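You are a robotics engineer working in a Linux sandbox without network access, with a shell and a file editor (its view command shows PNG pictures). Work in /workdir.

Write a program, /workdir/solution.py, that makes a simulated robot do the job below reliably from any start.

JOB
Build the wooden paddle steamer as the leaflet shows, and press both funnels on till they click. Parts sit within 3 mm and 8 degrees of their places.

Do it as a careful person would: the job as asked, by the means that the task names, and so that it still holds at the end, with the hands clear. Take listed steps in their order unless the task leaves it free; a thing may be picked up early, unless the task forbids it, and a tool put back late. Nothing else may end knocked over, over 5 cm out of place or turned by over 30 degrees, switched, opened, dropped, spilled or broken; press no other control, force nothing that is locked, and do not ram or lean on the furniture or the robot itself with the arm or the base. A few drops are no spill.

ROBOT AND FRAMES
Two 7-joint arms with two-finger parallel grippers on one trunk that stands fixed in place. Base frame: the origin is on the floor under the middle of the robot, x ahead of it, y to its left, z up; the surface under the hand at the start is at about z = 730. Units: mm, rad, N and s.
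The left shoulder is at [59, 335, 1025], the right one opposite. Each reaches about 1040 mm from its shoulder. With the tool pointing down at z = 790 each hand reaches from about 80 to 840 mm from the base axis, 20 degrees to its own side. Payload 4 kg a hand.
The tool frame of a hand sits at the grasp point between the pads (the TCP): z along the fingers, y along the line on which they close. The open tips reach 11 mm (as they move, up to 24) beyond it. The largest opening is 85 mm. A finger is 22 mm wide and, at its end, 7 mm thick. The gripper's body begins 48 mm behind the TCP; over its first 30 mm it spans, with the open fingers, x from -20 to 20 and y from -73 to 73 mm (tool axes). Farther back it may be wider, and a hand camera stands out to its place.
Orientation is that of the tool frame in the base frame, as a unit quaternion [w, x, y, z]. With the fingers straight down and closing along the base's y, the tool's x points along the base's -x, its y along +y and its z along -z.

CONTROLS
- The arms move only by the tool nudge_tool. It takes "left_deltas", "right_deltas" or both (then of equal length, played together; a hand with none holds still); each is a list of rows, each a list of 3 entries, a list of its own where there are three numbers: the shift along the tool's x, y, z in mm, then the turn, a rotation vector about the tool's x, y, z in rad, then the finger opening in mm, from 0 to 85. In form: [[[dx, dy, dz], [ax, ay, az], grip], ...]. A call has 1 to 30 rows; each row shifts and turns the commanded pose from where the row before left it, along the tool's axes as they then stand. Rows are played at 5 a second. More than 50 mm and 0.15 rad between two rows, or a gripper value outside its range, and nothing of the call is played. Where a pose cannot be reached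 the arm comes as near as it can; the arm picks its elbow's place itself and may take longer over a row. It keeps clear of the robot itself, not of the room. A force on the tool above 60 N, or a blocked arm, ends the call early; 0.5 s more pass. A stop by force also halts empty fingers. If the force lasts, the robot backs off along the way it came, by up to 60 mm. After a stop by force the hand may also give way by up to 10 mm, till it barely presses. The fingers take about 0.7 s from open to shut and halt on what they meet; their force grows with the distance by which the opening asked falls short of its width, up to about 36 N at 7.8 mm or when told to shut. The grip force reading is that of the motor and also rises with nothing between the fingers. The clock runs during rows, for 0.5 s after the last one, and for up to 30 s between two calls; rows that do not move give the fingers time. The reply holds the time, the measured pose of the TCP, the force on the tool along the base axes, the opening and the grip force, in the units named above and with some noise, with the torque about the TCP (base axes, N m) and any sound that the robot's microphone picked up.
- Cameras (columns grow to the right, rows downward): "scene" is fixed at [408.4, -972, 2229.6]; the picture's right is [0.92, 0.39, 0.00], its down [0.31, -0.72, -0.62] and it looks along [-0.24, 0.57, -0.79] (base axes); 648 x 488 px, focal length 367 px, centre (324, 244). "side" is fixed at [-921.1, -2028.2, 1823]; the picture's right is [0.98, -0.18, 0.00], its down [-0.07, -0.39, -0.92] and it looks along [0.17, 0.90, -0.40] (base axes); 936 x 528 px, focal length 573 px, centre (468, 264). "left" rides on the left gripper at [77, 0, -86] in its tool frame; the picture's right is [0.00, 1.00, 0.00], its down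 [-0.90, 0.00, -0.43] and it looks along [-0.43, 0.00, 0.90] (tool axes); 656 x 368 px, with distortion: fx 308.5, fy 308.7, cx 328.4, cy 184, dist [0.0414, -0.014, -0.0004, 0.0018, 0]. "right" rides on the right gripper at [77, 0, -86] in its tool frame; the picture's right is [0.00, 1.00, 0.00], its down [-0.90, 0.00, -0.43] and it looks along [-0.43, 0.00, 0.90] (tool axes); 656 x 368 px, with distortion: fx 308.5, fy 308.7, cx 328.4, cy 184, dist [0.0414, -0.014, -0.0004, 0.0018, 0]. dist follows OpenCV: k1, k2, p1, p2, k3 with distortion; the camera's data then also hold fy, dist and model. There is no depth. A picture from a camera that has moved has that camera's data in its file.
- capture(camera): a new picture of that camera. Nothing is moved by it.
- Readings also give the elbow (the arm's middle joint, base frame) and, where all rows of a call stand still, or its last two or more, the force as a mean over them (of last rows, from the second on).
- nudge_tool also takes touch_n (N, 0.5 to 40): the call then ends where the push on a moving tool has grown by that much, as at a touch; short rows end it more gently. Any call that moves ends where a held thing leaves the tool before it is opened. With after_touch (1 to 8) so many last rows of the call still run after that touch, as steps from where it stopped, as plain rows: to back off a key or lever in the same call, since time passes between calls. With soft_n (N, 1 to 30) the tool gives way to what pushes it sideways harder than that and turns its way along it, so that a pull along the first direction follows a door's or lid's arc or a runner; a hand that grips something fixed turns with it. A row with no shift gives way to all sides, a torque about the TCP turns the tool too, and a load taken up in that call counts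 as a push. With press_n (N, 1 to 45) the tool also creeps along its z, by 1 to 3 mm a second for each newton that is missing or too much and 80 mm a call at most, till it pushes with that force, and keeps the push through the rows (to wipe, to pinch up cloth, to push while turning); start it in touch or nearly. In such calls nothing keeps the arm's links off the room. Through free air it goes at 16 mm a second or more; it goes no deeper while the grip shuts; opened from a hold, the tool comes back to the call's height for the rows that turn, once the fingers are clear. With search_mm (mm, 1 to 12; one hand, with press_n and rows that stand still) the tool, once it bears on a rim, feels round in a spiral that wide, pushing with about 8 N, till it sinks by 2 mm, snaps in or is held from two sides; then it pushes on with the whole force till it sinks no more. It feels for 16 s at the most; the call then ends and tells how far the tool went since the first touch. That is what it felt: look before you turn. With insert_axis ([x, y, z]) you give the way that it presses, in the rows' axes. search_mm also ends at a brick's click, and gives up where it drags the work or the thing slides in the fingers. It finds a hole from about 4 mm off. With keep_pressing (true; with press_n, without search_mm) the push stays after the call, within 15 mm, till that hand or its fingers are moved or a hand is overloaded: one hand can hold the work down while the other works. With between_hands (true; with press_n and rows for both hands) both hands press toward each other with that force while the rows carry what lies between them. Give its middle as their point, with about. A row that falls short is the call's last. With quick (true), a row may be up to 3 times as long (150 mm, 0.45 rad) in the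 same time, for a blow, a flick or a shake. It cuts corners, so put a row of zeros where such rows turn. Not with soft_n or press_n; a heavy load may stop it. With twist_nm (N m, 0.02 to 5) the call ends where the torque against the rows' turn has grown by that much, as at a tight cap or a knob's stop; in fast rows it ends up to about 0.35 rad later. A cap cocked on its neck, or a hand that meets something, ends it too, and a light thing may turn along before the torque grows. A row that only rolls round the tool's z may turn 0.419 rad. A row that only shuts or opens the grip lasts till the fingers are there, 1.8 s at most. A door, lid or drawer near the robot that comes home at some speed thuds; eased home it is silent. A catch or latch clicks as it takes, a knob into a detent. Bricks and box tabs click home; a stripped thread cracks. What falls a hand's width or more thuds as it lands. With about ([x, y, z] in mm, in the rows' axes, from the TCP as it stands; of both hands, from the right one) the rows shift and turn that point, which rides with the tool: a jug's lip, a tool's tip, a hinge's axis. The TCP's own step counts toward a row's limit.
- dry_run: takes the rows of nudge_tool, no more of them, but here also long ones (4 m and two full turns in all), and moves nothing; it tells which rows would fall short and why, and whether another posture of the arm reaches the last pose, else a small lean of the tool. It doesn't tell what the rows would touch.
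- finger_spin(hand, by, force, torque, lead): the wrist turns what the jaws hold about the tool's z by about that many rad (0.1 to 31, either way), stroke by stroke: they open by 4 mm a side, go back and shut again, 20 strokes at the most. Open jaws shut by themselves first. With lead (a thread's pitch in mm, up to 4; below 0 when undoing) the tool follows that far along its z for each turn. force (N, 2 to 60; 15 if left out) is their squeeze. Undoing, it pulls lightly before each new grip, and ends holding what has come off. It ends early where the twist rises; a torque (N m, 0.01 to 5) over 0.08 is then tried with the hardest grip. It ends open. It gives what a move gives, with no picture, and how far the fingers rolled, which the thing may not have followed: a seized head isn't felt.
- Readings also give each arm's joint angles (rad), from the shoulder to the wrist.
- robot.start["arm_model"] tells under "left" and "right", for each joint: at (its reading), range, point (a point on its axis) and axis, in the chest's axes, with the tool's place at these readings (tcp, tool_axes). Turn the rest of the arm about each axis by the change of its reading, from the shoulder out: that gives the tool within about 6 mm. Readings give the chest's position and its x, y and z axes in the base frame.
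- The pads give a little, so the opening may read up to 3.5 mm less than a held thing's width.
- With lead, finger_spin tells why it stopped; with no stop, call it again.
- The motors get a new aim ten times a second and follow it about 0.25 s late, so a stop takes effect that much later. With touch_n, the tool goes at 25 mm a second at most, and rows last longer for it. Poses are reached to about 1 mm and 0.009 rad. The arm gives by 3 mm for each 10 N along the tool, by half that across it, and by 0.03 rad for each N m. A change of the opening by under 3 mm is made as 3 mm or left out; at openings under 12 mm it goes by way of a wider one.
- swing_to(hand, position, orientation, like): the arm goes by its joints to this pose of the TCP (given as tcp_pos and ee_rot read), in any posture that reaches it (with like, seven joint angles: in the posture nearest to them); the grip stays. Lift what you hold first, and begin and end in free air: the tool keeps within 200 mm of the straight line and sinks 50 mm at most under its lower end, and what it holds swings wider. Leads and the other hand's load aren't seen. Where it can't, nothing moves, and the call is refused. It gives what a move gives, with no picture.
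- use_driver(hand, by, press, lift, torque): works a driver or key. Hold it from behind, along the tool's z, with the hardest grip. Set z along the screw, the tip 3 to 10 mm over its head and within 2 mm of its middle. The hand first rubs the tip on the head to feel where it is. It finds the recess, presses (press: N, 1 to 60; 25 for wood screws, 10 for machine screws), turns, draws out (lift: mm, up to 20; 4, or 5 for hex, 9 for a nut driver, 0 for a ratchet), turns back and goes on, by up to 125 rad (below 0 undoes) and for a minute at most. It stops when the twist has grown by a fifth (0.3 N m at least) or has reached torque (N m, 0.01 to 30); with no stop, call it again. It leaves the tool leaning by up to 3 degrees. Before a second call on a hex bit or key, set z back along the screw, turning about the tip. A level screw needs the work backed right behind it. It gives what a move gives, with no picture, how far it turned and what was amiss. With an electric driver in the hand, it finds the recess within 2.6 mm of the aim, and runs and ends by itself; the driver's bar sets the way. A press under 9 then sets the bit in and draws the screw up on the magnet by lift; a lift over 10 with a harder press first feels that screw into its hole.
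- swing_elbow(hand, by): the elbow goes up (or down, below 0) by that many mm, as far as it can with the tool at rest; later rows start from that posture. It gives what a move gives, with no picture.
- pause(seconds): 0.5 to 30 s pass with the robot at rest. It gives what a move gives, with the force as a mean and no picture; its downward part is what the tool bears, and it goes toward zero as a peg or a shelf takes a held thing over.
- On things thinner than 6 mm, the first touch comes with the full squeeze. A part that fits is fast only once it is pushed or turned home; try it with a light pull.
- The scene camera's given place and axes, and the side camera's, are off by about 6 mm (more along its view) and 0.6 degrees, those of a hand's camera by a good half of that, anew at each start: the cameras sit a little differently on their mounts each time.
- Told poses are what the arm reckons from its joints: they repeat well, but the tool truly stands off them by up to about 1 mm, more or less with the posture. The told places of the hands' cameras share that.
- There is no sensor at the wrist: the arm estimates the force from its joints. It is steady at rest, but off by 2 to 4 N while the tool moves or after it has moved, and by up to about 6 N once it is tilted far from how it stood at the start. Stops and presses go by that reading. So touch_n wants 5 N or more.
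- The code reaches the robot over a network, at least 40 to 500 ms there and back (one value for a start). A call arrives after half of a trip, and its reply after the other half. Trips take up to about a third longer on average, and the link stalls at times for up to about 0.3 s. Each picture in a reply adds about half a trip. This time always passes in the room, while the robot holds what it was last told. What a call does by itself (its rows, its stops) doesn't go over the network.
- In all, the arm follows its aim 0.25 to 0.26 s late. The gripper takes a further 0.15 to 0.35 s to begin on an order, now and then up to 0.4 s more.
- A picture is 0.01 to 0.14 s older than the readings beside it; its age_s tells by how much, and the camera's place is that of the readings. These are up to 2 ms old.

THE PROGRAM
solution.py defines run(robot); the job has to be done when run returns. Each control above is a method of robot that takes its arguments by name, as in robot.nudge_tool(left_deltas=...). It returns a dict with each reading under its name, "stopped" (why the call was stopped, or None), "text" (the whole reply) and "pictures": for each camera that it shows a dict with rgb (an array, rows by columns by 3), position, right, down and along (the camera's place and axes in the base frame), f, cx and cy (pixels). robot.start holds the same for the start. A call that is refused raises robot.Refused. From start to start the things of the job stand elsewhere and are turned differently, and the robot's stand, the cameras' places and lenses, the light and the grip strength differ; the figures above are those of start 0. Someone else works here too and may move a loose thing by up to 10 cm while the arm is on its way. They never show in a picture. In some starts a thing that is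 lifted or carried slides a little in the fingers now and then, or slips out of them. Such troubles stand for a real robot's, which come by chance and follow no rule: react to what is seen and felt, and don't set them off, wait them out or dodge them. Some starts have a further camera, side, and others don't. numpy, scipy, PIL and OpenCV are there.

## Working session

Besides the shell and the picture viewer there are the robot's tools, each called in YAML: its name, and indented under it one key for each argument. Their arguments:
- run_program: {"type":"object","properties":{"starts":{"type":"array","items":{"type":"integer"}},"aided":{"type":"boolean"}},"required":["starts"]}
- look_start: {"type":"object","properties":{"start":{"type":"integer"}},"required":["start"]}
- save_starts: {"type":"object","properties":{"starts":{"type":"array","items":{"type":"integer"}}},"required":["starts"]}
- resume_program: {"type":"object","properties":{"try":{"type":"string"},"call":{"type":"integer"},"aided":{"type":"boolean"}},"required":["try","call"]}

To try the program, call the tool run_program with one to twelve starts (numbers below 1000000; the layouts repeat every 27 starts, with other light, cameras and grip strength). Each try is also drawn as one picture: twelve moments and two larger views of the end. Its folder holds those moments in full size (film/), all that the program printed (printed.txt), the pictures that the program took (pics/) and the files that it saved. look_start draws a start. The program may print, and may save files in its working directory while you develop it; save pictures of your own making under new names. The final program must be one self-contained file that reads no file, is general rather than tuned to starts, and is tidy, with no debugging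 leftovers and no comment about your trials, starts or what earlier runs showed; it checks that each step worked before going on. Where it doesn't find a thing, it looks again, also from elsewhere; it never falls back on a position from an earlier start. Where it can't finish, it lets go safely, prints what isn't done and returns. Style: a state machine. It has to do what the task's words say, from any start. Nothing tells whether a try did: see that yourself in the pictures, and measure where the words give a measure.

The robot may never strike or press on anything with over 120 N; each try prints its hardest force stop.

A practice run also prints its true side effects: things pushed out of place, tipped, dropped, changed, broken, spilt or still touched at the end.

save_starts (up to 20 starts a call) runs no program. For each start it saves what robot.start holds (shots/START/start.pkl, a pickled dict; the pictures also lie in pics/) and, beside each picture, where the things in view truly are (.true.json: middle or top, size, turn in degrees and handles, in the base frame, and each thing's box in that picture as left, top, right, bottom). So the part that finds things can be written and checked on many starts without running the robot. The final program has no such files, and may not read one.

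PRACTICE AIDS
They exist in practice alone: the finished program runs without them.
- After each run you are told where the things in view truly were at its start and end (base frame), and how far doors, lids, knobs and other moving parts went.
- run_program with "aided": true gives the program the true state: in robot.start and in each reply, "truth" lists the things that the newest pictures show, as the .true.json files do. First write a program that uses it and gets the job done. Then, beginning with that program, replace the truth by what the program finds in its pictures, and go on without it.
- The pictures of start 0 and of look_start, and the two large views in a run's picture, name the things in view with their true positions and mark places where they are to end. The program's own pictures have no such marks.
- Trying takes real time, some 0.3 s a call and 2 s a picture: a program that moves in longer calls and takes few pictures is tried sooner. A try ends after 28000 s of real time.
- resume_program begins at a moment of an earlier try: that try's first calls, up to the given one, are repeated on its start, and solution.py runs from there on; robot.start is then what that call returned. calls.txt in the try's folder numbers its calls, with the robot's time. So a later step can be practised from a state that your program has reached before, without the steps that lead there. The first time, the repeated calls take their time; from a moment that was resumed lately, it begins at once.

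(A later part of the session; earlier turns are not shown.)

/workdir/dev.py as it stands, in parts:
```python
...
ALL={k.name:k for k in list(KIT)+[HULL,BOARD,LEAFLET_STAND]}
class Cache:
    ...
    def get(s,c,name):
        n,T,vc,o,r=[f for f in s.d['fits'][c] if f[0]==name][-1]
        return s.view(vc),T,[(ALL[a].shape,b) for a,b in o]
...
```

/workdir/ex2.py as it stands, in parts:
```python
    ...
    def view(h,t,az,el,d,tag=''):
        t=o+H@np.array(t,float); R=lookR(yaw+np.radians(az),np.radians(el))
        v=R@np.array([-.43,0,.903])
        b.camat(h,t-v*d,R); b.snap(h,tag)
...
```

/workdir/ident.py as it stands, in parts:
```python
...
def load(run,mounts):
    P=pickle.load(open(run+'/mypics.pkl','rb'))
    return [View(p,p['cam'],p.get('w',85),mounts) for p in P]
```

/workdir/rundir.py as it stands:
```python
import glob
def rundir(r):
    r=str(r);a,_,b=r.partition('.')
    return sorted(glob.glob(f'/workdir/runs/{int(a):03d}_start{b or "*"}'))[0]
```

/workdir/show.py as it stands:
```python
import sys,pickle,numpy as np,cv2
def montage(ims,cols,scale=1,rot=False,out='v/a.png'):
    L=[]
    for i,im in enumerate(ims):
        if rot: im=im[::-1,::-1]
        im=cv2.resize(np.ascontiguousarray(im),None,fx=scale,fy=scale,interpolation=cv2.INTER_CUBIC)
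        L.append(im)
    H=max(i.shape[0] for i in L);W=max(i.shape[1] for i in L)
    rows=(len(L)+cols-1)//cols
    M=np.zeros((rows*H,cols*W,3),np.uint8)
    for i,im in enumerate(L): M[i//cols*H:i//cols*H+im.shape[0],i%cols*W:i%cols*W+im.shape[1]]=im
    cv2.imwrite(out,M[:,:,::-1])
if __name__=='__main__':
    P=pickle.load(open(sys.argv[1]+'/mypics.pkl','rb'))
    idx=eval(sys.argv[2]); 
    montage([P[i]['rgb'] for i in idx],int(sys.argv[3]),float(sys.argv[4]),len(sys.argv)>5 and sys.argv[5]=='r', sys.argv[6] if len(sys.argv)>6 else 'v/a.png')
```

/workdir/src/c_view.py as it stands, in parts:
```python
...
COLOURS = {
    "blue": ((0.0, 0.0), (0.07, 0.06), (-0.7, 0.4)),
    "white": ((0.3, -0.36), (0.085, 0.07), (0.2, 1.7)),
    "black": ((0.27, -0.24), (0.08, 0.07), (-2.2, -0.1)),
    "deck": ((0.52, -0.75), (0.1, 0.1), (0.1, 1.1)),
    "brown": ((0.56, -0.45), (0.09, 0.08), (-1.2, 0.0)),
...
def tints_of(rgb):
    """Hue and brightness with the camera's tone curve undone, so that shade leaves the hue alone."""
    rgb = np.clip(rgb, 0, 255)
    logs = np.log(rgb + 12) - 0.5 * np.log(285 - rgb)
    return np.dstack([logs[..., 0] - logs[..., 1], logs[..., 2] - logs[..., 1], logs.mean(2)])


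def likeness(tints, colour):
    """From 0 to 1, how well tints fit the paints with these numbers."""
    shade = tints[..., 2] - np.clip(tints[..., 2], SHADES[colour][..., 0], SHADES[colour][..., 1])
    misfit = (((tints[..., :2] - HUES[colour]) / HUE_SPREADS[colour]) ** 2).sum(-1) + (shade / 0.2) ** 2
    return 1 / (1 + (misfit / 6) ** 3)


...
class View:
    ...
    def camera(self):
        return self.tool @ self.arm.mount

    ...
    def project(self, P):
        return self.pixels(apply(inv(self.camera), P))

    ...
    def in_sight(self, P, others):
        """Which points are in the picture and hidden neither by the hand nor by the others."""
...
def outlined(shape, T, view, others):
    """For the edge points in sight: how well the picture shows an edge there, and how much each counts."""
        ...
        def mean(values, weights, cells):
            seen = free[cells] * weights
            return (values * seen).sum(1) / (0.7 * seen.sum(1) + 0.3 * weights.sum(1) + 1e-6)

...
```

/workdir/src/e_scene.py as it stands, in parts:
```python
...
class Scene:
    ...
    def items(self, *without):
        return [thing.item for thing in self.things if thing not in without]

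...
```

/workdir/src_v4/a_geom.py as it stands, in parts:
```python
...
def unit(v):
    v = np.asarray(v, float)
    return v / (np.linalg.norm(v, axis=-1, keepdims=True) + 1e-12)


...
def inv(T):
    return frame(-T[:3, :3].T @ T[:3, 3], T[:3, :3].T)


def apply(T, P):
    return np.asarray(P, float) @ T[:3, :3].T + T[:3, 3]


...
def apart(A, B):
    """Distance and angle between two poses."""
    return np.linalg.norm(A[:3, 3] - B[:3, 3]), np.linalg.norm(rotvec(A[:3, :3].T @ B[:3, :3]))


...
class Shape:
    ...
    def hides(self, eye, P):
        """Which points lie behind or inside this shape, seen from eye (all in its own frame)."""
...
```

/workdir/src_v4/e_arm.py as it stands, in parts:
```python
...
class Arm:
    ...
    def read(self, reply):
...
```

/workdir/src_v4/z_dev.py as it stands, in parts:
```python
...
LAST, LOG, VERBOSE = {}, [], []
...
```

```bash
cd /workdir && ls -la paints.pkl tints.pkl; grep -l "paints.pkl" *.py; cat > t42.py <<'E'
"""collect raw rgb of each paint at well-fitted poses"""
from tr import *
VERBOSE.clear();out=[];names=list(COLOURS)
for r in sys.argv[2:]:
    C=Cache(r);L=open(rundir(r)+'/log.txt').read().splitlines();todo={}
    for l in L:
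        m=re.match(r'\[(\d+) .*?(?:check|inspect) ([a-z ]+) ([\d.]+) ([\d.]+)',l) 
        if m and float(m[4])>.3: todo[int(m[1]),m[2]]=1
        m=re.match(r'\[(\d+) .*?search ([a-z ]+) \[',l)
        if m and int(m[1])<45: todo[int(m[1]),m[2]]=1
    for c,name in todo:
        if name in('board','leaflet'): continue
        F=[f for f in C.d['fits'].get(c,[]) if f[0]==name]
        if not F: continue
        B=max(F,key=lambda f:f[4][0]*min(f[4][1],.7));shape=ALL[name].shape
        for n in sorted({f[2] for f in F}):
            G=[f for f in F if f[2]==n and apart(f[1],B[1])[0]<4]
            if not G: continue
            f=max(G,key=lambda f:f[4][0]);T=f[1];v=C.view(n);O=[(ALL[a].shape,p) for a,p in f[3]]
            P,N,col=shape.paint;eye=apply(inv(T),v.camera[:3,3]);w=np.maximum((unit(eye-P)*N).sum(1),0)
            k=np.flatnonzero((w>.1)&~shape.hides(eye,P));k=k[v.in_sight(apply(T,P[k]),O)]
            if len(k)<30 or f[4][1]<.3: continue
            e,cn=outlined(shape,T,v,O)
            if len(e)<5 or np.average(e,weights=cn)<.38: continue
            cells=v.cells(v.project(apply(T,P[k])));tt=tints_of(v.rgb);bd=(tt[...,1]-tt[...,0]>.21)&(tt[...,1]>.08)&(tt[...,2]>1.2)
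            out.append(dict(run=r,call=c,view=n,arm=v.arm.name,kind=name,rgb=v.rgb[cells],w=w[k].astype('f4'),col=col[k].astype('i1'),edge=np.average(e,weights=cn),board=C.d['views'][n]['tint'],brgb=np.median(v.rgb[bd],0) if bd.mean()>.02 else None,dist=np.linalg.norm(eye)))
        if len(C.v)>8: C.v.clear()
pickle.dump(out,open(sys.argv[1],'wb'));print(len(out))
E
export OMP_NUM_THREADS=1 OPENBLAS_NUM_THREADS=1; (python t42.py colA.pkl 17.{0,1,2,3} 23.{4,5,6} 25.{7,8,10,11,12} 28.9 28.12 15.13 15.14 18.{15,16} & python t42.py colB.pkl 18.{17..22} 21.23 24.{24..35}; wait)
```

```text
-rw-r--r-- 1 agent agent 7472155 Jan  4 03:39 paints.pkl
-rw-r--r-- 1 agent agent 1774943 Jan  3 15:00 tints.pkl
t30.py
t31.py
2362Traceback (most recent call last):
  File "/workdir/t42.py", line 5, in <module>
    C=Cache(r);L=open(rundir(r)+'/log.txt').read().splitlines();todo={}
  File "/workdir/dev.py", line 54, in __init__
    f=F.pop(0)
IndexError: pop from empty list
```

```bash
cd /workdir && sed -i "s/^    C=Cache(r);L=/    try: C=Cache(r)\n    except Exception: print('skip',r);continue\n    L=/" t42.py; export OMP_NUM_THREADS=1 OPENBLAS_NUM_THREADS=1; (python t42.py colA.pkl 17.{0,1,2,3} 21.2 22.{1,3} 23.{4,5,6} 15.13 15.14 & python t42.py colC.pkl 25.{7,8,10,11,12} 28.9 28.12 18.{15,16}; wait)
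cat > t43.py <<'E'
from dev import *
import collections
D=sum((pickle.load(open(f,'rb')) for f in glob.glob('col[A-Z].pkl')),[]);names=list(COLOURS)
for d in D: d['t']=tints_of(d['rgb'][None])[0]-d['board'];d['p']=np.average(likeness(d['t'],d['col']),weights=d['w'])
if __name__=='__main__':
  for k in sorted({d['kind'] for d in D}):
    G=collections.defaultdict(list)
    for d in D:
        if d['kind']==k: G[d['run']+d['arm'][0]].append(d['p'])
    a=np.concatenate(list(G.values()))
    print(k,len(a),np.percentile(a,[1,5,25,50]).round(2),[(r,round(float(m),2)) for m,r in sorted((np.median(v),r) for r,v in G.items() if len(v)>2)[:6]])
  import matplotlib;matplotlib.use('Agg')
E
python t43.py 2>&1 | grep -v '^ \|Trace'
```

```text
2131
skip 15.13
skip 15.14
3123
capstan 714 [0.21 0.4  0.74 0.83] [('28.12r', 0.57), ('18.17l', 0.65), ('25.12r', 0.66), ('24.34l', 0.66), ('25.10l', 0.67), ('18.20l', 0.68)]
flagstaff 660 [0.51 0.67 0.83 0.88] [('25.12r', 0.58), ('28.12r', 0.61), ('24.29l', 0.78), ('24.33l', 0.8), ('18.17l', 0.83), ('24.27l', 0.83)]
funnel 528 [0.57 0.71 0.78 0.81] [('25.12r', 0.72), ('24.33l', 0.76), ('24.32l', 0.76), ('17.0l', 0.77), ('23.5l', 0.78), ('28.9r', 0.78)]
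hull 1694 [0.36 0.53 0.76 0.84] [('28.12r', 0.48), ('25.12r', 0.54), ('24.33l', 0.74), ('24.28r', 0.77), ('21.23l', 0.77), ('23.4l', 0.79)]
lifeboat 613 [0.44 0.51 0.63 0.69] [('25.12r', 0.3), ('28.12r', 0.47), ('17.1l', 0.59), ('24.34r', 0.6), ('28.12l', 0.61), ('23.4r', 0.61)]
mast 564 [0.5  0.67 0.81 0.86] [('24.33l', 0.71), ('24.27l', 0.8), ('23.4l', 0.8), ('24.32l', 0.81), ('24.34l', 0.82), ('24.35l', 0.83)]
mast holder 679 [0.43 0.61 0.77 0.83] [('24.29l', 0.57), ('18.17l', 0.7), ('22.1l', 0.71), ('24.27l', 0.73), ('25.12r', 0.74), ('24.24l', 0.74)]
paddle box 942 [0.59 0.67 0.77 0.84] [('18.20l', 0.68), ('25.11l', 0.71), ('18.15l', 0.72), ('18.17l', 0.73), ('17.3l', 0.74), ('18.16l', 0.74)]
saloon block 271 [0.48 0.64 0.88 0.95] [('24.24r', 0.55), ('24.32r', 0.62), ('24.33l', 0.72), ('24.27r', 0.79), ('24.25r', 0.8), ('23.4l', 0.81)]
sun deck 427 [0.69 0.76 0.87 0.9 ] [('24.33l', 0.73), ('24.29l', 0.81), ('24.34r', 0.84), ('23.4l', 0.85), ('17.2l', 0.85), ('23.4r', 0.86)]
wheelhouse 524 [0.58 0.72 0.86 0.9 ] [('25.12r', 0.66), ('28.12r', 0.67), ('24.33l', 0.76), ('18.21l', 0.8), ('18.16l', 0.8), ('18.17l', 0.81)]
ModuleNotFoundError: No module named 'matplotlib'
```

```bash
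cd /workdir && sed -i '/matplotlib/d' t43.py && cat > t44.py <<'E'
from t43 import *
G=collections.defaultdict(list)
for d in D: G[d['run'].split('.')[1]+d['arm'][0]].append(d)
rows=[]
def wmed(t,w):
    o=[]
    for j in range(t.shape[1]):
        k=np.argsort(t[:,j]);o.append(t[k,j][np.searchsorted(np.cumsum(w[k]),w.sum()/2)])
    return np.array(o)
for cam,L in G.items():
    t=np.vstack([d['t'] for d in L]);w=np.concatenate([d['w'] for d in L]);c=np.concatenate([d['col'] for d in L])
    r={n:wmed(t[c==i],w[c==i]) for i,n in enumerate(names) if (c==i).sum()>150}
    r['board']=np.median([d['board'] for d in L],0);r['brgb']=np.median([d['brgb'] for d in L if d['brgb'] is not None],0);rows.append((cam,r))
rows=[x for x in rows if 'deck' in x[1]]
rows.sort(key=lambda x:x[1]['deck'][0]-x[1]['deck'][1])
if __name__=='__main__':
  print(len(rows))
  for cam,r in rows[:7]+rows[30:33]+rows[-7:]: print(cam,r['brgb'].round(),*[f"{n[:2]}{r[n][:3 if n in('deck','black') else 2]}" for n in('board','deck','green','orange','yellow','black') if n in r])
  g=np.array([(r['deck'][0]-r['deck'][1]) for _,r in rows]);print(np.median(g));g/=np.median(g);print(np.sort(g).round(2))
  for n in names[1:]:
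    k=[i for i,(_,r) in enumerate(rows) if n in r];X=np.array([rows[i][1][n] for i in k])
    print(n,len(k),X.mean(0),'sd',X.std(0).round(3),'after',(X/g[k,None]).std(0).round(3),'power',[round(float(np.polyfit(np.log(g[k]),X[:,j],1)[0]/X[:,j].mean()),1) for j in range(3)],'max',abs(X-X.mean(0)).max(0)[:2],abs(X/g[k,None]-X.mean(0)).max(0)[:2])
E
python t44.py
```

```text
63
32r [62. 81. 99.] bo[-0.27  0.23] de[ 0.44 -0.68  0.68] gr[-0.34 -0.56] or[ 0.94 -0.91] ye[ 0.68 -1.2 ] bl[ 0.23 -0.21 -0.61]
29l [66. 77. 91.] bo[-0.16  0.19] de[ 0.46 -0.67  0.56] gr[-0.29 -0.54] or[ 1.02 -0.96] ye[ 0.66 -1.19] bl[ 0.23 -0.21 -0.56]
27r [ 83. 100. 117.] bo[-0.22  0.2 ] de[ 0.46 -0.71  0.62] gr[-0.34 -0.57] or[ 0.95 -0.95] ye[ 0.69 -1.18] bl[ 0.24 -0.22 -0.68]
24r [ 77. 109. 145.] bo[-0.37  0.34] de[ 0.44 -0.74  0.68] gr[-0.33 -0.56] or[ 1.   -1.04] ye[ 0.71 -1.31] bl[ 0.26 -0.24 -0.65]
4r [ 88. 101. 113.] bo[-0.13  0.14] de[ 0.49 -0.69  0.63] gr[-0.3  -0.53] or[ 1.01 -0.98] ye[ 0.69 -1.19] bl[ 0.27 -0.23 -0.67]
33r [ 86. 100. 114.] bo[-0.16  0.15] de[ 0.47 -0.72  0.59] gr[-0.3  -0.55] or[ 1.   -0.99] ye[ 0.71 -1.19] bl[ 0.27 -0.23 -0.69]
12l [ 77.  95. 119.] bo[-0.23  0.26] de[ 0.48 -0.71  0.49] gr[-0.28 -0.54] or[ 0.98 -1.07] ye[ 0.66 -1.2 ] bl[ 0.26 -0.23 -0.68]
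24l [ 79. 100. 123.] bo[-0.26  0.26] de[ 0.54 -0.74  0.29] gr[-0.28 -0.56] or[ 1.08 -1.07] ye[ 0.68 -1.24] bl[ 0.25 -0.22 -0.6 ]
16l [ 87. 103. 115.] bo[-0.19  0.14] de[ 0.54 -0.73  0.62] gr[-0.29 -0.62] or[ 1.28 -1.05] ye[ 0.75 -1.33] bl[ 0.26 -0.23 -0.67]
22r [ 91. 110. 134.] bo[-0.22  0.25] de[ 0.53 -0.74  0.52] gr[-0.32 -0.58] or[ 1.09 -0.98] ye[ 0.73 -1.16] bl[ 0.26 -0.23 -0.63]
18r [ 90. 104. 117.] bo[-0.17  0.15] de[ 0.54 -0.82  0.66] gr[-0.37 -0.64] or[ 1.17 -1.04] ye[ 0.71 -0.99] bl[ 0.27 -0.23 -0.64]
35l [ 97. 117. 143.] bo[-0.22  0.26] de[ 0.57 -0.8   0.68] gr[-0.34 -0.61] or[ 1.18 -1.15] ye[ 0.76 -1.37] bl[ 0.27 -0.25 -0.62]
6r [ 84. 102. 128.] bo[-0.22  0.28] de[ 0.58 -0.8   0.69] gr[-0.36 -0.59] or[ 1.22 -1.08] ye[ 0.71 -1.36] bl[ 0.27 -0.24 -0.6 ]
21l [101. 119. 146.] bo[-0.19  0.27] de[ 0.62 -0.8   0.38] gr[-0.3  -0.63] or[ 1.3  -1.16] ye[ 0.82 -1.33] bl[ 0.27 -0.25 -0.62]
2l [ 96. 118. 145.] bo[-0.25  0.27] de[ 0.59 -0.83  0.73] gr[-0.36 -0.6 ] or[ 1.18 -1.15] ye[ 0.77 -1.32] bl[ 0.27 -0.25 -0.67]
33l [107. 117. 132.] bo[-0.11  0.15] de[ 0.66 -0.82  0.76] gr[-0.31 -0.63] or[ 1.12 -1.13] ye[ 0.83 -1.38] bl[ 0.28 -0.25 -0.63]
12r [118. 145. 175.] bo[-0.26  0.29] de[ 0.56 -0.93  0.73] gr[-0.41 -0.68] or[ 0.92 -1.15] ye[ 0.81 -1.42] bl[ 0.3  -0.28 -0.63]
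1.2727468
[0.88 0.89 0.91 0.92 0.93 0.93 0.94 0.94 0.94 0.95 0.95 0.96 0.96 0.96 0.97 0.97 0.97 0.97 0.98 0.98 0.98 0.98 0.99 0.99 0.99 0.99 1.   1.   1.   1.   1.   1.   1.
 1.01 1.01 1.01 1.01 1.02 1.02 1.02 1.02 1.02 1.02 1.03 1.03 1.03 1.04 1.04 1.04 1.05 1.05 1.05 1.05 1.06 1.06 1.06 1.07 1.08 1.08 1.12 1.12 1.17 1.18]
white 63 [ 0.27 -0.33  1.22] sd [0.05 0.04 0.15] after [0.04 0.03 0.16] power [1.3, 1.3, 0.1] max [0.15 0.14] [0.1  0.09]
black 63 [ 0.26 -0.23 -0.63] sd [0.01 0.01 0.08] after [0.01 0.01 0.08] power [0.6, 0.5, 0.3] max [0.04 0.05] [0.03 0.03]
deck 63 [ 0.53 -0.75  0.56] sd [0.04 0.04 0.14] after [0.02 0.02 0.13] power [1.2, 0.9, 0.7] max [0.14 0.18] [0.05 0.05]
brown 56 [ 0.57 -0.47 -0.53] sd [0.04 0.03 0.06] after [0.03 0.03 0.06] power [0.7, 0.7, 0.4] max [0.11 0.1 ] [0.08 0.07]
wood 63 [ 0.72 -0.91  0.38] sd [0.05 0.05 0.06] after [0.03 0.04 0.06] power [1.1, 0.6, 0.3] max [0.17 0.16] [0.07 0.12]
teak 63 [ 0.8  -0.92  0.49] sd [0.06 0.04 0.06] after [0.04 0.04 0.05] power [1.1, 0.6, 0.9] max [0.17 0.12] [0.12 0.09]
yellow 63 [ 0.71 -1.23  0.06] sd [0.04 0.08 0.16] after [0.03 0.08 0.16] power [0.7, 0.5, 14.8] max [0.13 0.24] [0.09 0.31]
red 55 [ 1.35 -0.54 -0.06] sd [0.14 0.06 0.16] after [0.14 0.07 0.16] power [0.5, -0.2, 8.1] max [0.47 0.16] [0.29 0.18]
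green 63 [-0.32 -0.58  0.29] sd [0.03 0.03 0.07] after [0.03 0.02 0.07] power [0.6, 0.6, 1.0] max [0.09 0.1 ] [0.06 0.06]
orange 63 [ 1.12 -1.04  0.53] sd [0.1  0.06 0.09] after [0.09 0.05 0.1 ] power [0.6, 0.7, -0.1] max [0.22 0.14] [0.34 0.11]
```

```bash
cd /workdir && cat > t45.py <<'E'
from t44 import *
B={cam:r['brgb'] for cam,r in rows};STD=np.median(list(B.values()),0);print(STD,np.sort([b[1] for b in B.values()]).round())
def tt(rgb,top,a,off): 
    logs=np.log(rgb+off)-a*np.log(np.maximum(top-rgb,25));return np.stack([logs[...,0]-logs[...,1],logs[...,2]-logs[...,1],logs.mean(-1)],-1)
S=[(cam,L[::2]) for cam,L in G.items() if cam in B]
def ev(mode,p,q,top=285,a=.5,off=12):
    R={}
    for cam,L in S:
        T=[]
        for d in L:
            b=B[cam] if d['brgb'] is None else d['brgb'];ref=B[cam] if mode=='cam' else b
            g=STD/ref;m=np.exp(np.log(g).mean());g=m**p*(g/m)**q
            T.append(tt(np.clip(d['rgb'],0,255)*g,top,a,off)-tt(b*g,top,a,off))
        t=np.vstack(T);w=np.concatenate([d['w'] for d in L]);c=np.concatenate([d['col'] for d in L])
        R[cam]={n:(wmed(t[c==i],w[c==i]),t[c==i],w[c==i]) for i,n in enumerate(names) if (c==i).sum()>150}
    s=''
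    for n in('white','deck','wood','yellow','green','orange'):
        X=np.array([r[n][0] for r in R.values() if n in r])[:,:2];m=np.median(X,0);e=np.linalg.norm(X-m,axis=1)/np.linalg.norm(m)*100
        t=np.vstack([r[n][1] for r in R.values() if n in r])[:,:2]
        s+=f' {n[:2]} {np.sqrt((e**2).mean()):.1f}/{e.max():.0f}/{np.median(np.linalg.norm(t-m,axis=1))/np.linalg.norm(m)*100:.0f}'
    print(mode,p,q,top,a,off,s,flush=True)
for a in eval(sys.argv[1]): ev(*a)
E
python t45.py "[('cam',0,0),('cam',.5,0),('cam',1,0),('cam',1,1),('cam',.7,.7),('cam',.7,.3),('view',.7,.7),('view',1,1),('view',.5,.5),('view',.7,.7,300),('view',.7,.7,270),('view',.7,.7,285,.35),('view',.7,.7,285,.7)]"
```

```text
[ 84.53 100.61 122.92] [ 70.  77.  81.  83.  84.  89.  89.  91.  93.  93.  94.  94.  95.  95.  95.  95.  96.  96.  97.  97.  98.  98.  98.  98.  99.  99. 100. 100. 100. 100. 100. 101. 101.
 101. 102. 103. 104. 104. 105. 105. 105. 106. 107. 107. 108. 108. 109. 109. 109. 110. 110. 111. 112. 112. 117. 117. 117. 117. 117. 118. 119. 125. 145.]
cam 0 0 285 0.5 12  wh 14.5/46/17 de 6.8/19/10 wo 6.7/19/11 ye 6.1/16/17 gr 7.4/22/15 or 7.1/15/14
cam 0.5 0 285 0.5 12  wh 14.6/32/17 de 5.4/10/9 wo 5.6/13/11 ye 5.3/13/16 gr 7.0/20/15 or 10.2/32/15
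cam 1 0 285 0.5 12  wh 15.7/41/18 de 8.9/26/10 wo 7.8/24/13 ye 6.5/19/16 gr 9.4/25/16 or 14.1/40/17
cam 1 1 285 0.5 12  wh 24.7/66/22 de 10.2/29/11 wo 8.7/24/13 ye 6.8/19/16 gr 9.1/24/16 or 14.5/39/18
cam 0.7 0.7 285 0.5 12  wh 19.3/58/19 de 7.0/14/10 wo 6.6/18/12 ye 5.6/16/16 gr 7.4/20/15 or 12.4/35/17
cam 0.7 0.3 285 0.5 12  wh 15.0/42/17 de 6.4/13/10 wo 6.2/16/12 ye 5.5/15/16 gr 7.5/20/15 or 12.1/36/16
view 0.7 0.7 285 0.5 12  wh 18.7/58/19 de 6.9/15/10 wo 6.8/16/12 ye 5.6/15/15 gr 7.4/21/15 or 12.5/34/17
view 1 1 285 0.5 12  wh 24.4/67/22 de 9.6/21/12 wo 9.0/24/13 ye 6.6/19/15 gr 8.6/20/16 or 14.3/38/18
view 0.5 0.5 285 0.5 12  wh 15.4/50/17 de 5.6/12/9 wo 5.8/13/11 ye 5.2/12/15 gr 6.9/21/15 or 10.7/31/15
view 0.7 0.7 300 0.5 12  wh 17.6/55/19 de 6.7/13/10 wo 6.5/15/12 ye 5.7/16/15 gr 7.4/20/15 or 12.1/32/17
view 0.7 0.7 270 0.5 12  wh 19.6/61/21 de 7.2/16/10 wo 7.1/18/12 ye 5.6/13/15 gr 7.4/20/15 or 11.0/35/15
view 0.7 0.7 285 0.35 12  wh 17.2/54/18 de 6.8/13/10 wo 6.5/14/12 ye 5.7/18/14 gr 7.5/20/16 or 11.8/32/17
view 0.7 0.7 285 0.7 12  wh 20.4/63/21 de 7.3/16/10 wo 7.2/20/12 ye 5.7/13/15 gr 7.3/19/16 or 13.3/35/17
```

save_starts:
  starts: [2000,2001,2002,2003,2004,2005,2006,2007,2008,2009,2010,2011,2012,2013,2014,2015,2016,2017,2018,2019]

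```text
shots/2000: start.pkl, pics/000_scene.true.json, pics/000_right.true.json, pics/000_left.true.json, pics/000_side.true.json
shots/2001: start.pkl, pics/000_scene.true.json, pics/000_right.true.json, pics/000_left.true.json, pics/000_side.true.json
shots/2002: start.pkl, pics/000_scene.true.json, pics/000_right.true.json, pics/000_left.true.json, pics/000_side.true.json
shots/2003: start.pkl, pics/000_scene.true.json, pics/000_right.true.json, pics/000_left.true.json, pics/000_side.true.json
shots/2004: start.pkl, pics/000_scene.true.json, pics/000_right.true.json, pics/000_left.true.json, pics/000_side.true.json
shots/2005: start.pkl, pics/000_scene.true.json, pics/000_right.true.json, pics/000_left.true.json, pics/000_side.true.json
shots/2006: start.pkl, pics/000_scene.true.json, pics/000_right.true.json, pics/000_left.true.json, pics/000_side.true.json
shots/2007: start.pkl, pics/000_scene.true.json, pics/000_right.true.json, pics/000_left.true.json, pics/000_side.true.json
shots/2008: start.pkl, pics/000_scene.true.json, pics/000_right.true.json, pics/000_left.true.json, pics/000_side.true.json
shots/2009: start.pkl, pics/000_scene.true.json, pics/000_right.true.json, pics/000_left.true.json, pics/000_side.true.json
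shots/2010: start.pkl, pics/000_scene.true.json, pics/000_right.true.json, pics/000_left.true.json, pics/000_side.true.json
shots/2011: start.pkl, pics/000_scene.true.json, pics/000_right.true.json, pics/000_left.true.json, pics/000_side.true.json
shots/2012: start.pkl, pics/000_scene.true.json, pics/000_right.true.json, pics/000_left.true.json, pics/000_side.true.json
shots/2013: start.pkl, pics/000_scene.true.json, pics/000_right.true.json, pics/000_left.true.json, pics/000_side.true.json
shots/2014: start.pkl, pics/000_scene.true.json, pics/000_right.true.json, pics/000_left.true.json, pics/000_side.true.json
shots/2015: start.pkl, pics/000_scene.true.json, pics/000_right.true.json, pics/000_left.true.json, pics/000_side.true.json
shots/2016: start.pkl, pics/000_scene.true.json, pics/000_right.true.json, pics/000_left.true.json, pics/000_side.true.json
shots/2017: start.pkl, pics/000_scene.true.json, pics/000_right.true.json, pics/000_left.true.json, pics/000_side.true.json
shots/2018: start.pkl, pics/000_scene.true.json, pics/000_right.true.json, pics/000_left.true.json, pics/000_side.true.json
shots/2019: start.pkl, pics/000_scene.true.json, pics/000_right.true.json, pics/000_left.true.json, pics/000_side.true.json
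```

save_starts:
  starts: [2020,2021,2022,2023,2024,2025,2026,2027,2028,2029,2030,2031,2032,2033,2034,2035,2036,2037,2038,2039]

```text
shots/2020: start.pkl, pics/000_scene.true.json, pics/000_right.true.json, pics/000_left.true.json, pics/000_side.true.json
shots/2021: start.pkl, pics/000_scene.true.json, pics/000_right.true.json, pics/000_left.true.json, pics/000_side.true.json
shots/2022: start.pkl, pics/000_scene.true.json, pics/000_right.true.json, pics/000_left.true.json, pics/000_side.true.json
shots/2023: start.pkl, pics/000_scene.true.json, pics/000_right.true.json, pics/000_left.true.json, pics/000_side.true.json
shots/2024: start.pkl, pics/000_scene.true.json, pics/000_right.true.json, pics/000_left.true.json, pics/000_side.true.json
shots/2025: start.pkl, pics/000_scene.true.json, pics/000_right.true.json, pics/000_left.true.json, pics/000_side.true.json
shots/2026: start.pkl, pics/000_scene.true.json, pics/000_right.true.json, pics/000_left.true.json, pics/000_side.true.json
shots/2027: start.pkl, pics/000_scene.true.json, pics/000_right.true.json, pics/000_left.true.json, pics/000_side.true.json
shots/2028: start.pkl, pics/000_scene.true.json, pics/000_right.true.json, pics/000_left.true.json, pics/000_side.true.json
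shots/2029: start.pkl, pics/000_scene.true.json, pics/000_right.true.json, pics/000_left.true.json, pics/000_side.true.json
shots/2030: start.pkl, pics/000_scene.true.json, pics/000_right.true.json, pics/000_left.true.json, pics/000_side.true.json
shots/2031: start.pkl, pics/000_scene.true.json, pics/000_right.true.json, pics/000_left.true.json, pics/000_side.true.json
shots/2032: start.pkl, pics/000_scene.true.json, pics/000_right.true.json, pics/000_left.true.json, pics/000_side.true.json
shots/2033: start.pkl, pics/000_scene.true.json, pics/000_right.true.json, pics/000_left.true.json, pics/000_side.true.json
shots/2034: start.pkl, pics/000_scene.true.json, pics/000_right.true.json, pics/000_left.true.json, pics/000_side.true.json
shots/2035: start.pkl, pics/000_scene.true.json, pics/000_right.true.json, pics/000_left.true.json, pics/000_side.true.json
shots/2036: start.pkl, pics/000_scene.true.json, pics/000_right.true.json, pics/000_left.true.json, pics/000_side.true.json
shots/2037: start.pkl, pics/000_scene.true.json, pics/000_right.true.json, pics/000_left.true.json, pics/000_side.true.json
shots/2038: start.pkl, pics/000_scene.true.json, pics/000_right.true.json, pics/000_left.true.json, pics/000_side.true.json
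shots/2039: start.pkl, pics/000_scene.true.json, pics/000_right.true.json, pics/000_left.true.json, pics/000_side.true.json
```

save_starts:
  starts: [2040,2041,2042,2043,2044,2045,2046,2047,2048,2049,2050,2051,2052,2053,2054,2055,2056,2057,2058,2059]

```text
shots/2040: start.pkl, pics/000_scene.true.json, pics/000_right.true.json, pics/000_left.true.json, pics/000_side.true.json
shots/2041: start.pkl, pics/000_scene.true.json, pics/000_right.true.json, pics/000_left.true.json, pics/000_side.true.json
shots/2042: start.pkl, pics/000_scene.true.json, pics/000_right.true.json, pics/000_left.true.json, pics/000_side.true.json
shots/2043: start.pkl, pics/000_scene.true.json, pics/000_right.true.json, pics/000_left.true.json, pics/000_side.true.json
shots/2044: start.pkl, pics/000_scene.true.json, pics/000_right.true.json, pics/000_left.true.json, pics/000_side.true.json
shots/2045: start.pkl, pics/000_scene.true.json, pics/000_right.true.json, pics/000_left.true.json, pics/000_side.true.json
shots/2046: start.pkl, pics/000_scene.true.json, pics/000_right.true.json, pics/000_left.true.json, pics/000_side.true.json
shots/2047: start.pkl, pics/000_scene.true.json, pics/000_right.true.json, pics/000_left.true.json, pics/000_side.true.json
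shots/2048: start.pkl, pics/000_scene.true.json, pics/000_right.true.json, pics/000_left.true.json, pics/000_side.true.json
shots/2049: start.pkl, pics/000_scene.true.json, pics/000_right.true.json, pics/000_left.true.json, pics/000_side.true.json
shots/2050: start.pkl, pics/000_scene.true.json, pics/000_right.true.json, pics/000_left.true.json, pics/000_side.true.json
shots/2051: start.pkl, pics/000_scene.true.json, pics/000_right.true.json, pics/000_left.true.json, pics/000_side.true.json
shots/2052: start.pkl, pics/000_scene.true.json, pics/000_right.true.json, pics/000_left.true.json, pics/000_side.true.json
shots/2053: start.pkl, pics/000_scene.true.json, pics/000_right.true.json, pics/000_left.true.json, pics/000_side.true.json
shots/2054: start.pkl, pics/000_scene.true.json, pics/000_right.true.json, pics/000_left.true.json, pics/000_side.true.json
shots/2055: start.pkl, pics/000_scene.true.json, pics/000_right.true.json, pics/000_left.true.json, pics/000_side.true.json
shots/2056: start.pkl, pics/000_scene.true.json, pics/000_right.true.json, pics/000_left.true.json, pics/000_side.true.json
shots/2057: start.pkl, pics/000_scene.true.json, pics/000_right.true.json, pics/000_left.true.json, pics/000_side.true.json
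shots/2058: start.pkl, pics/000_scene.true.json, pics/000_right.true.json, pics/000_left.true.json, pics/000_side.true.json
shots/2059: start.pkl, pics/000_scene.true.json, pics/000_right.true.json, pics/000_left.true.json, pics/000_side.true.json
```

```bash
cd /workdir && df -h . | tail -1; cat > t46.py <<'E'
from dev import *
R=[]
for d in glob.glob('shots/*/start.pkl'):
    n=d.split('/')[1]
    for h in('left','right'):
        rgb=cv2.GaussianBlur(cv2.imread(f'shots/{n}/pics/000_{h}.png')[...,::-1].astype('f4'),(0,0),.6);t=tints_of(rgb)
        b=(t[...,1]-t[...,0]>.21)&(t[...,1]>.08)&(t[...,2]>1.2)
        if b.mean()>.03: R.append((n+h[0],np.median(rgb[b],0),np.median(t[b],0),b.mean()))
print(len(R))
for key in(lambda r:r[2][2],lambda r:r[2][1]-r[2][0],lambda r:r[2][1]):
    R.sort(key=key);print(np.percentile([key(r) for r in R],[5,25,50,75,95]).round(2),[(r[0],round(float(key(r)),2)) for r in R[:5]+R[-5:]])
E
python t46.py
```

```text
/dev/vda        252G  4.6G   77G   6% /
220
[1.88 2.04 2.16 2.26 2.38] [('1014l', 1.72), ('2004l', 1.78), ('2011l', 1.85), ('24l', 1.85), ('2023l', 1.86), ('2035l', 2.44), ('2046r', 2.47), ('2052r', 2.53), ('2023r', 2.57), ('12r', 2.61)]
[0.32 0.41 0.47 0.52 0.61] [('1008r', 0.24), ('102l', 0.26), ('4r', 0.27), ('1011r', 0.28), ('10r', 0.28), ('2023r', 0.65), ('0l', 0.66), ('2032l', 0.67), ('2035r', 0.68), ('24r', 0.69)]
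[0.15 0.21 0.24 0.28 0.33] [('102l', 0.11), ('102r', 0.12), ('1011r', 0.13), ('2013l', 0.13), ('4r', 0.13), ('2023r', 0.35), ('2042r', 0.35), ('2057r', 0.35), ('2032l', 0.37), ('2057l', 0.39)]
```

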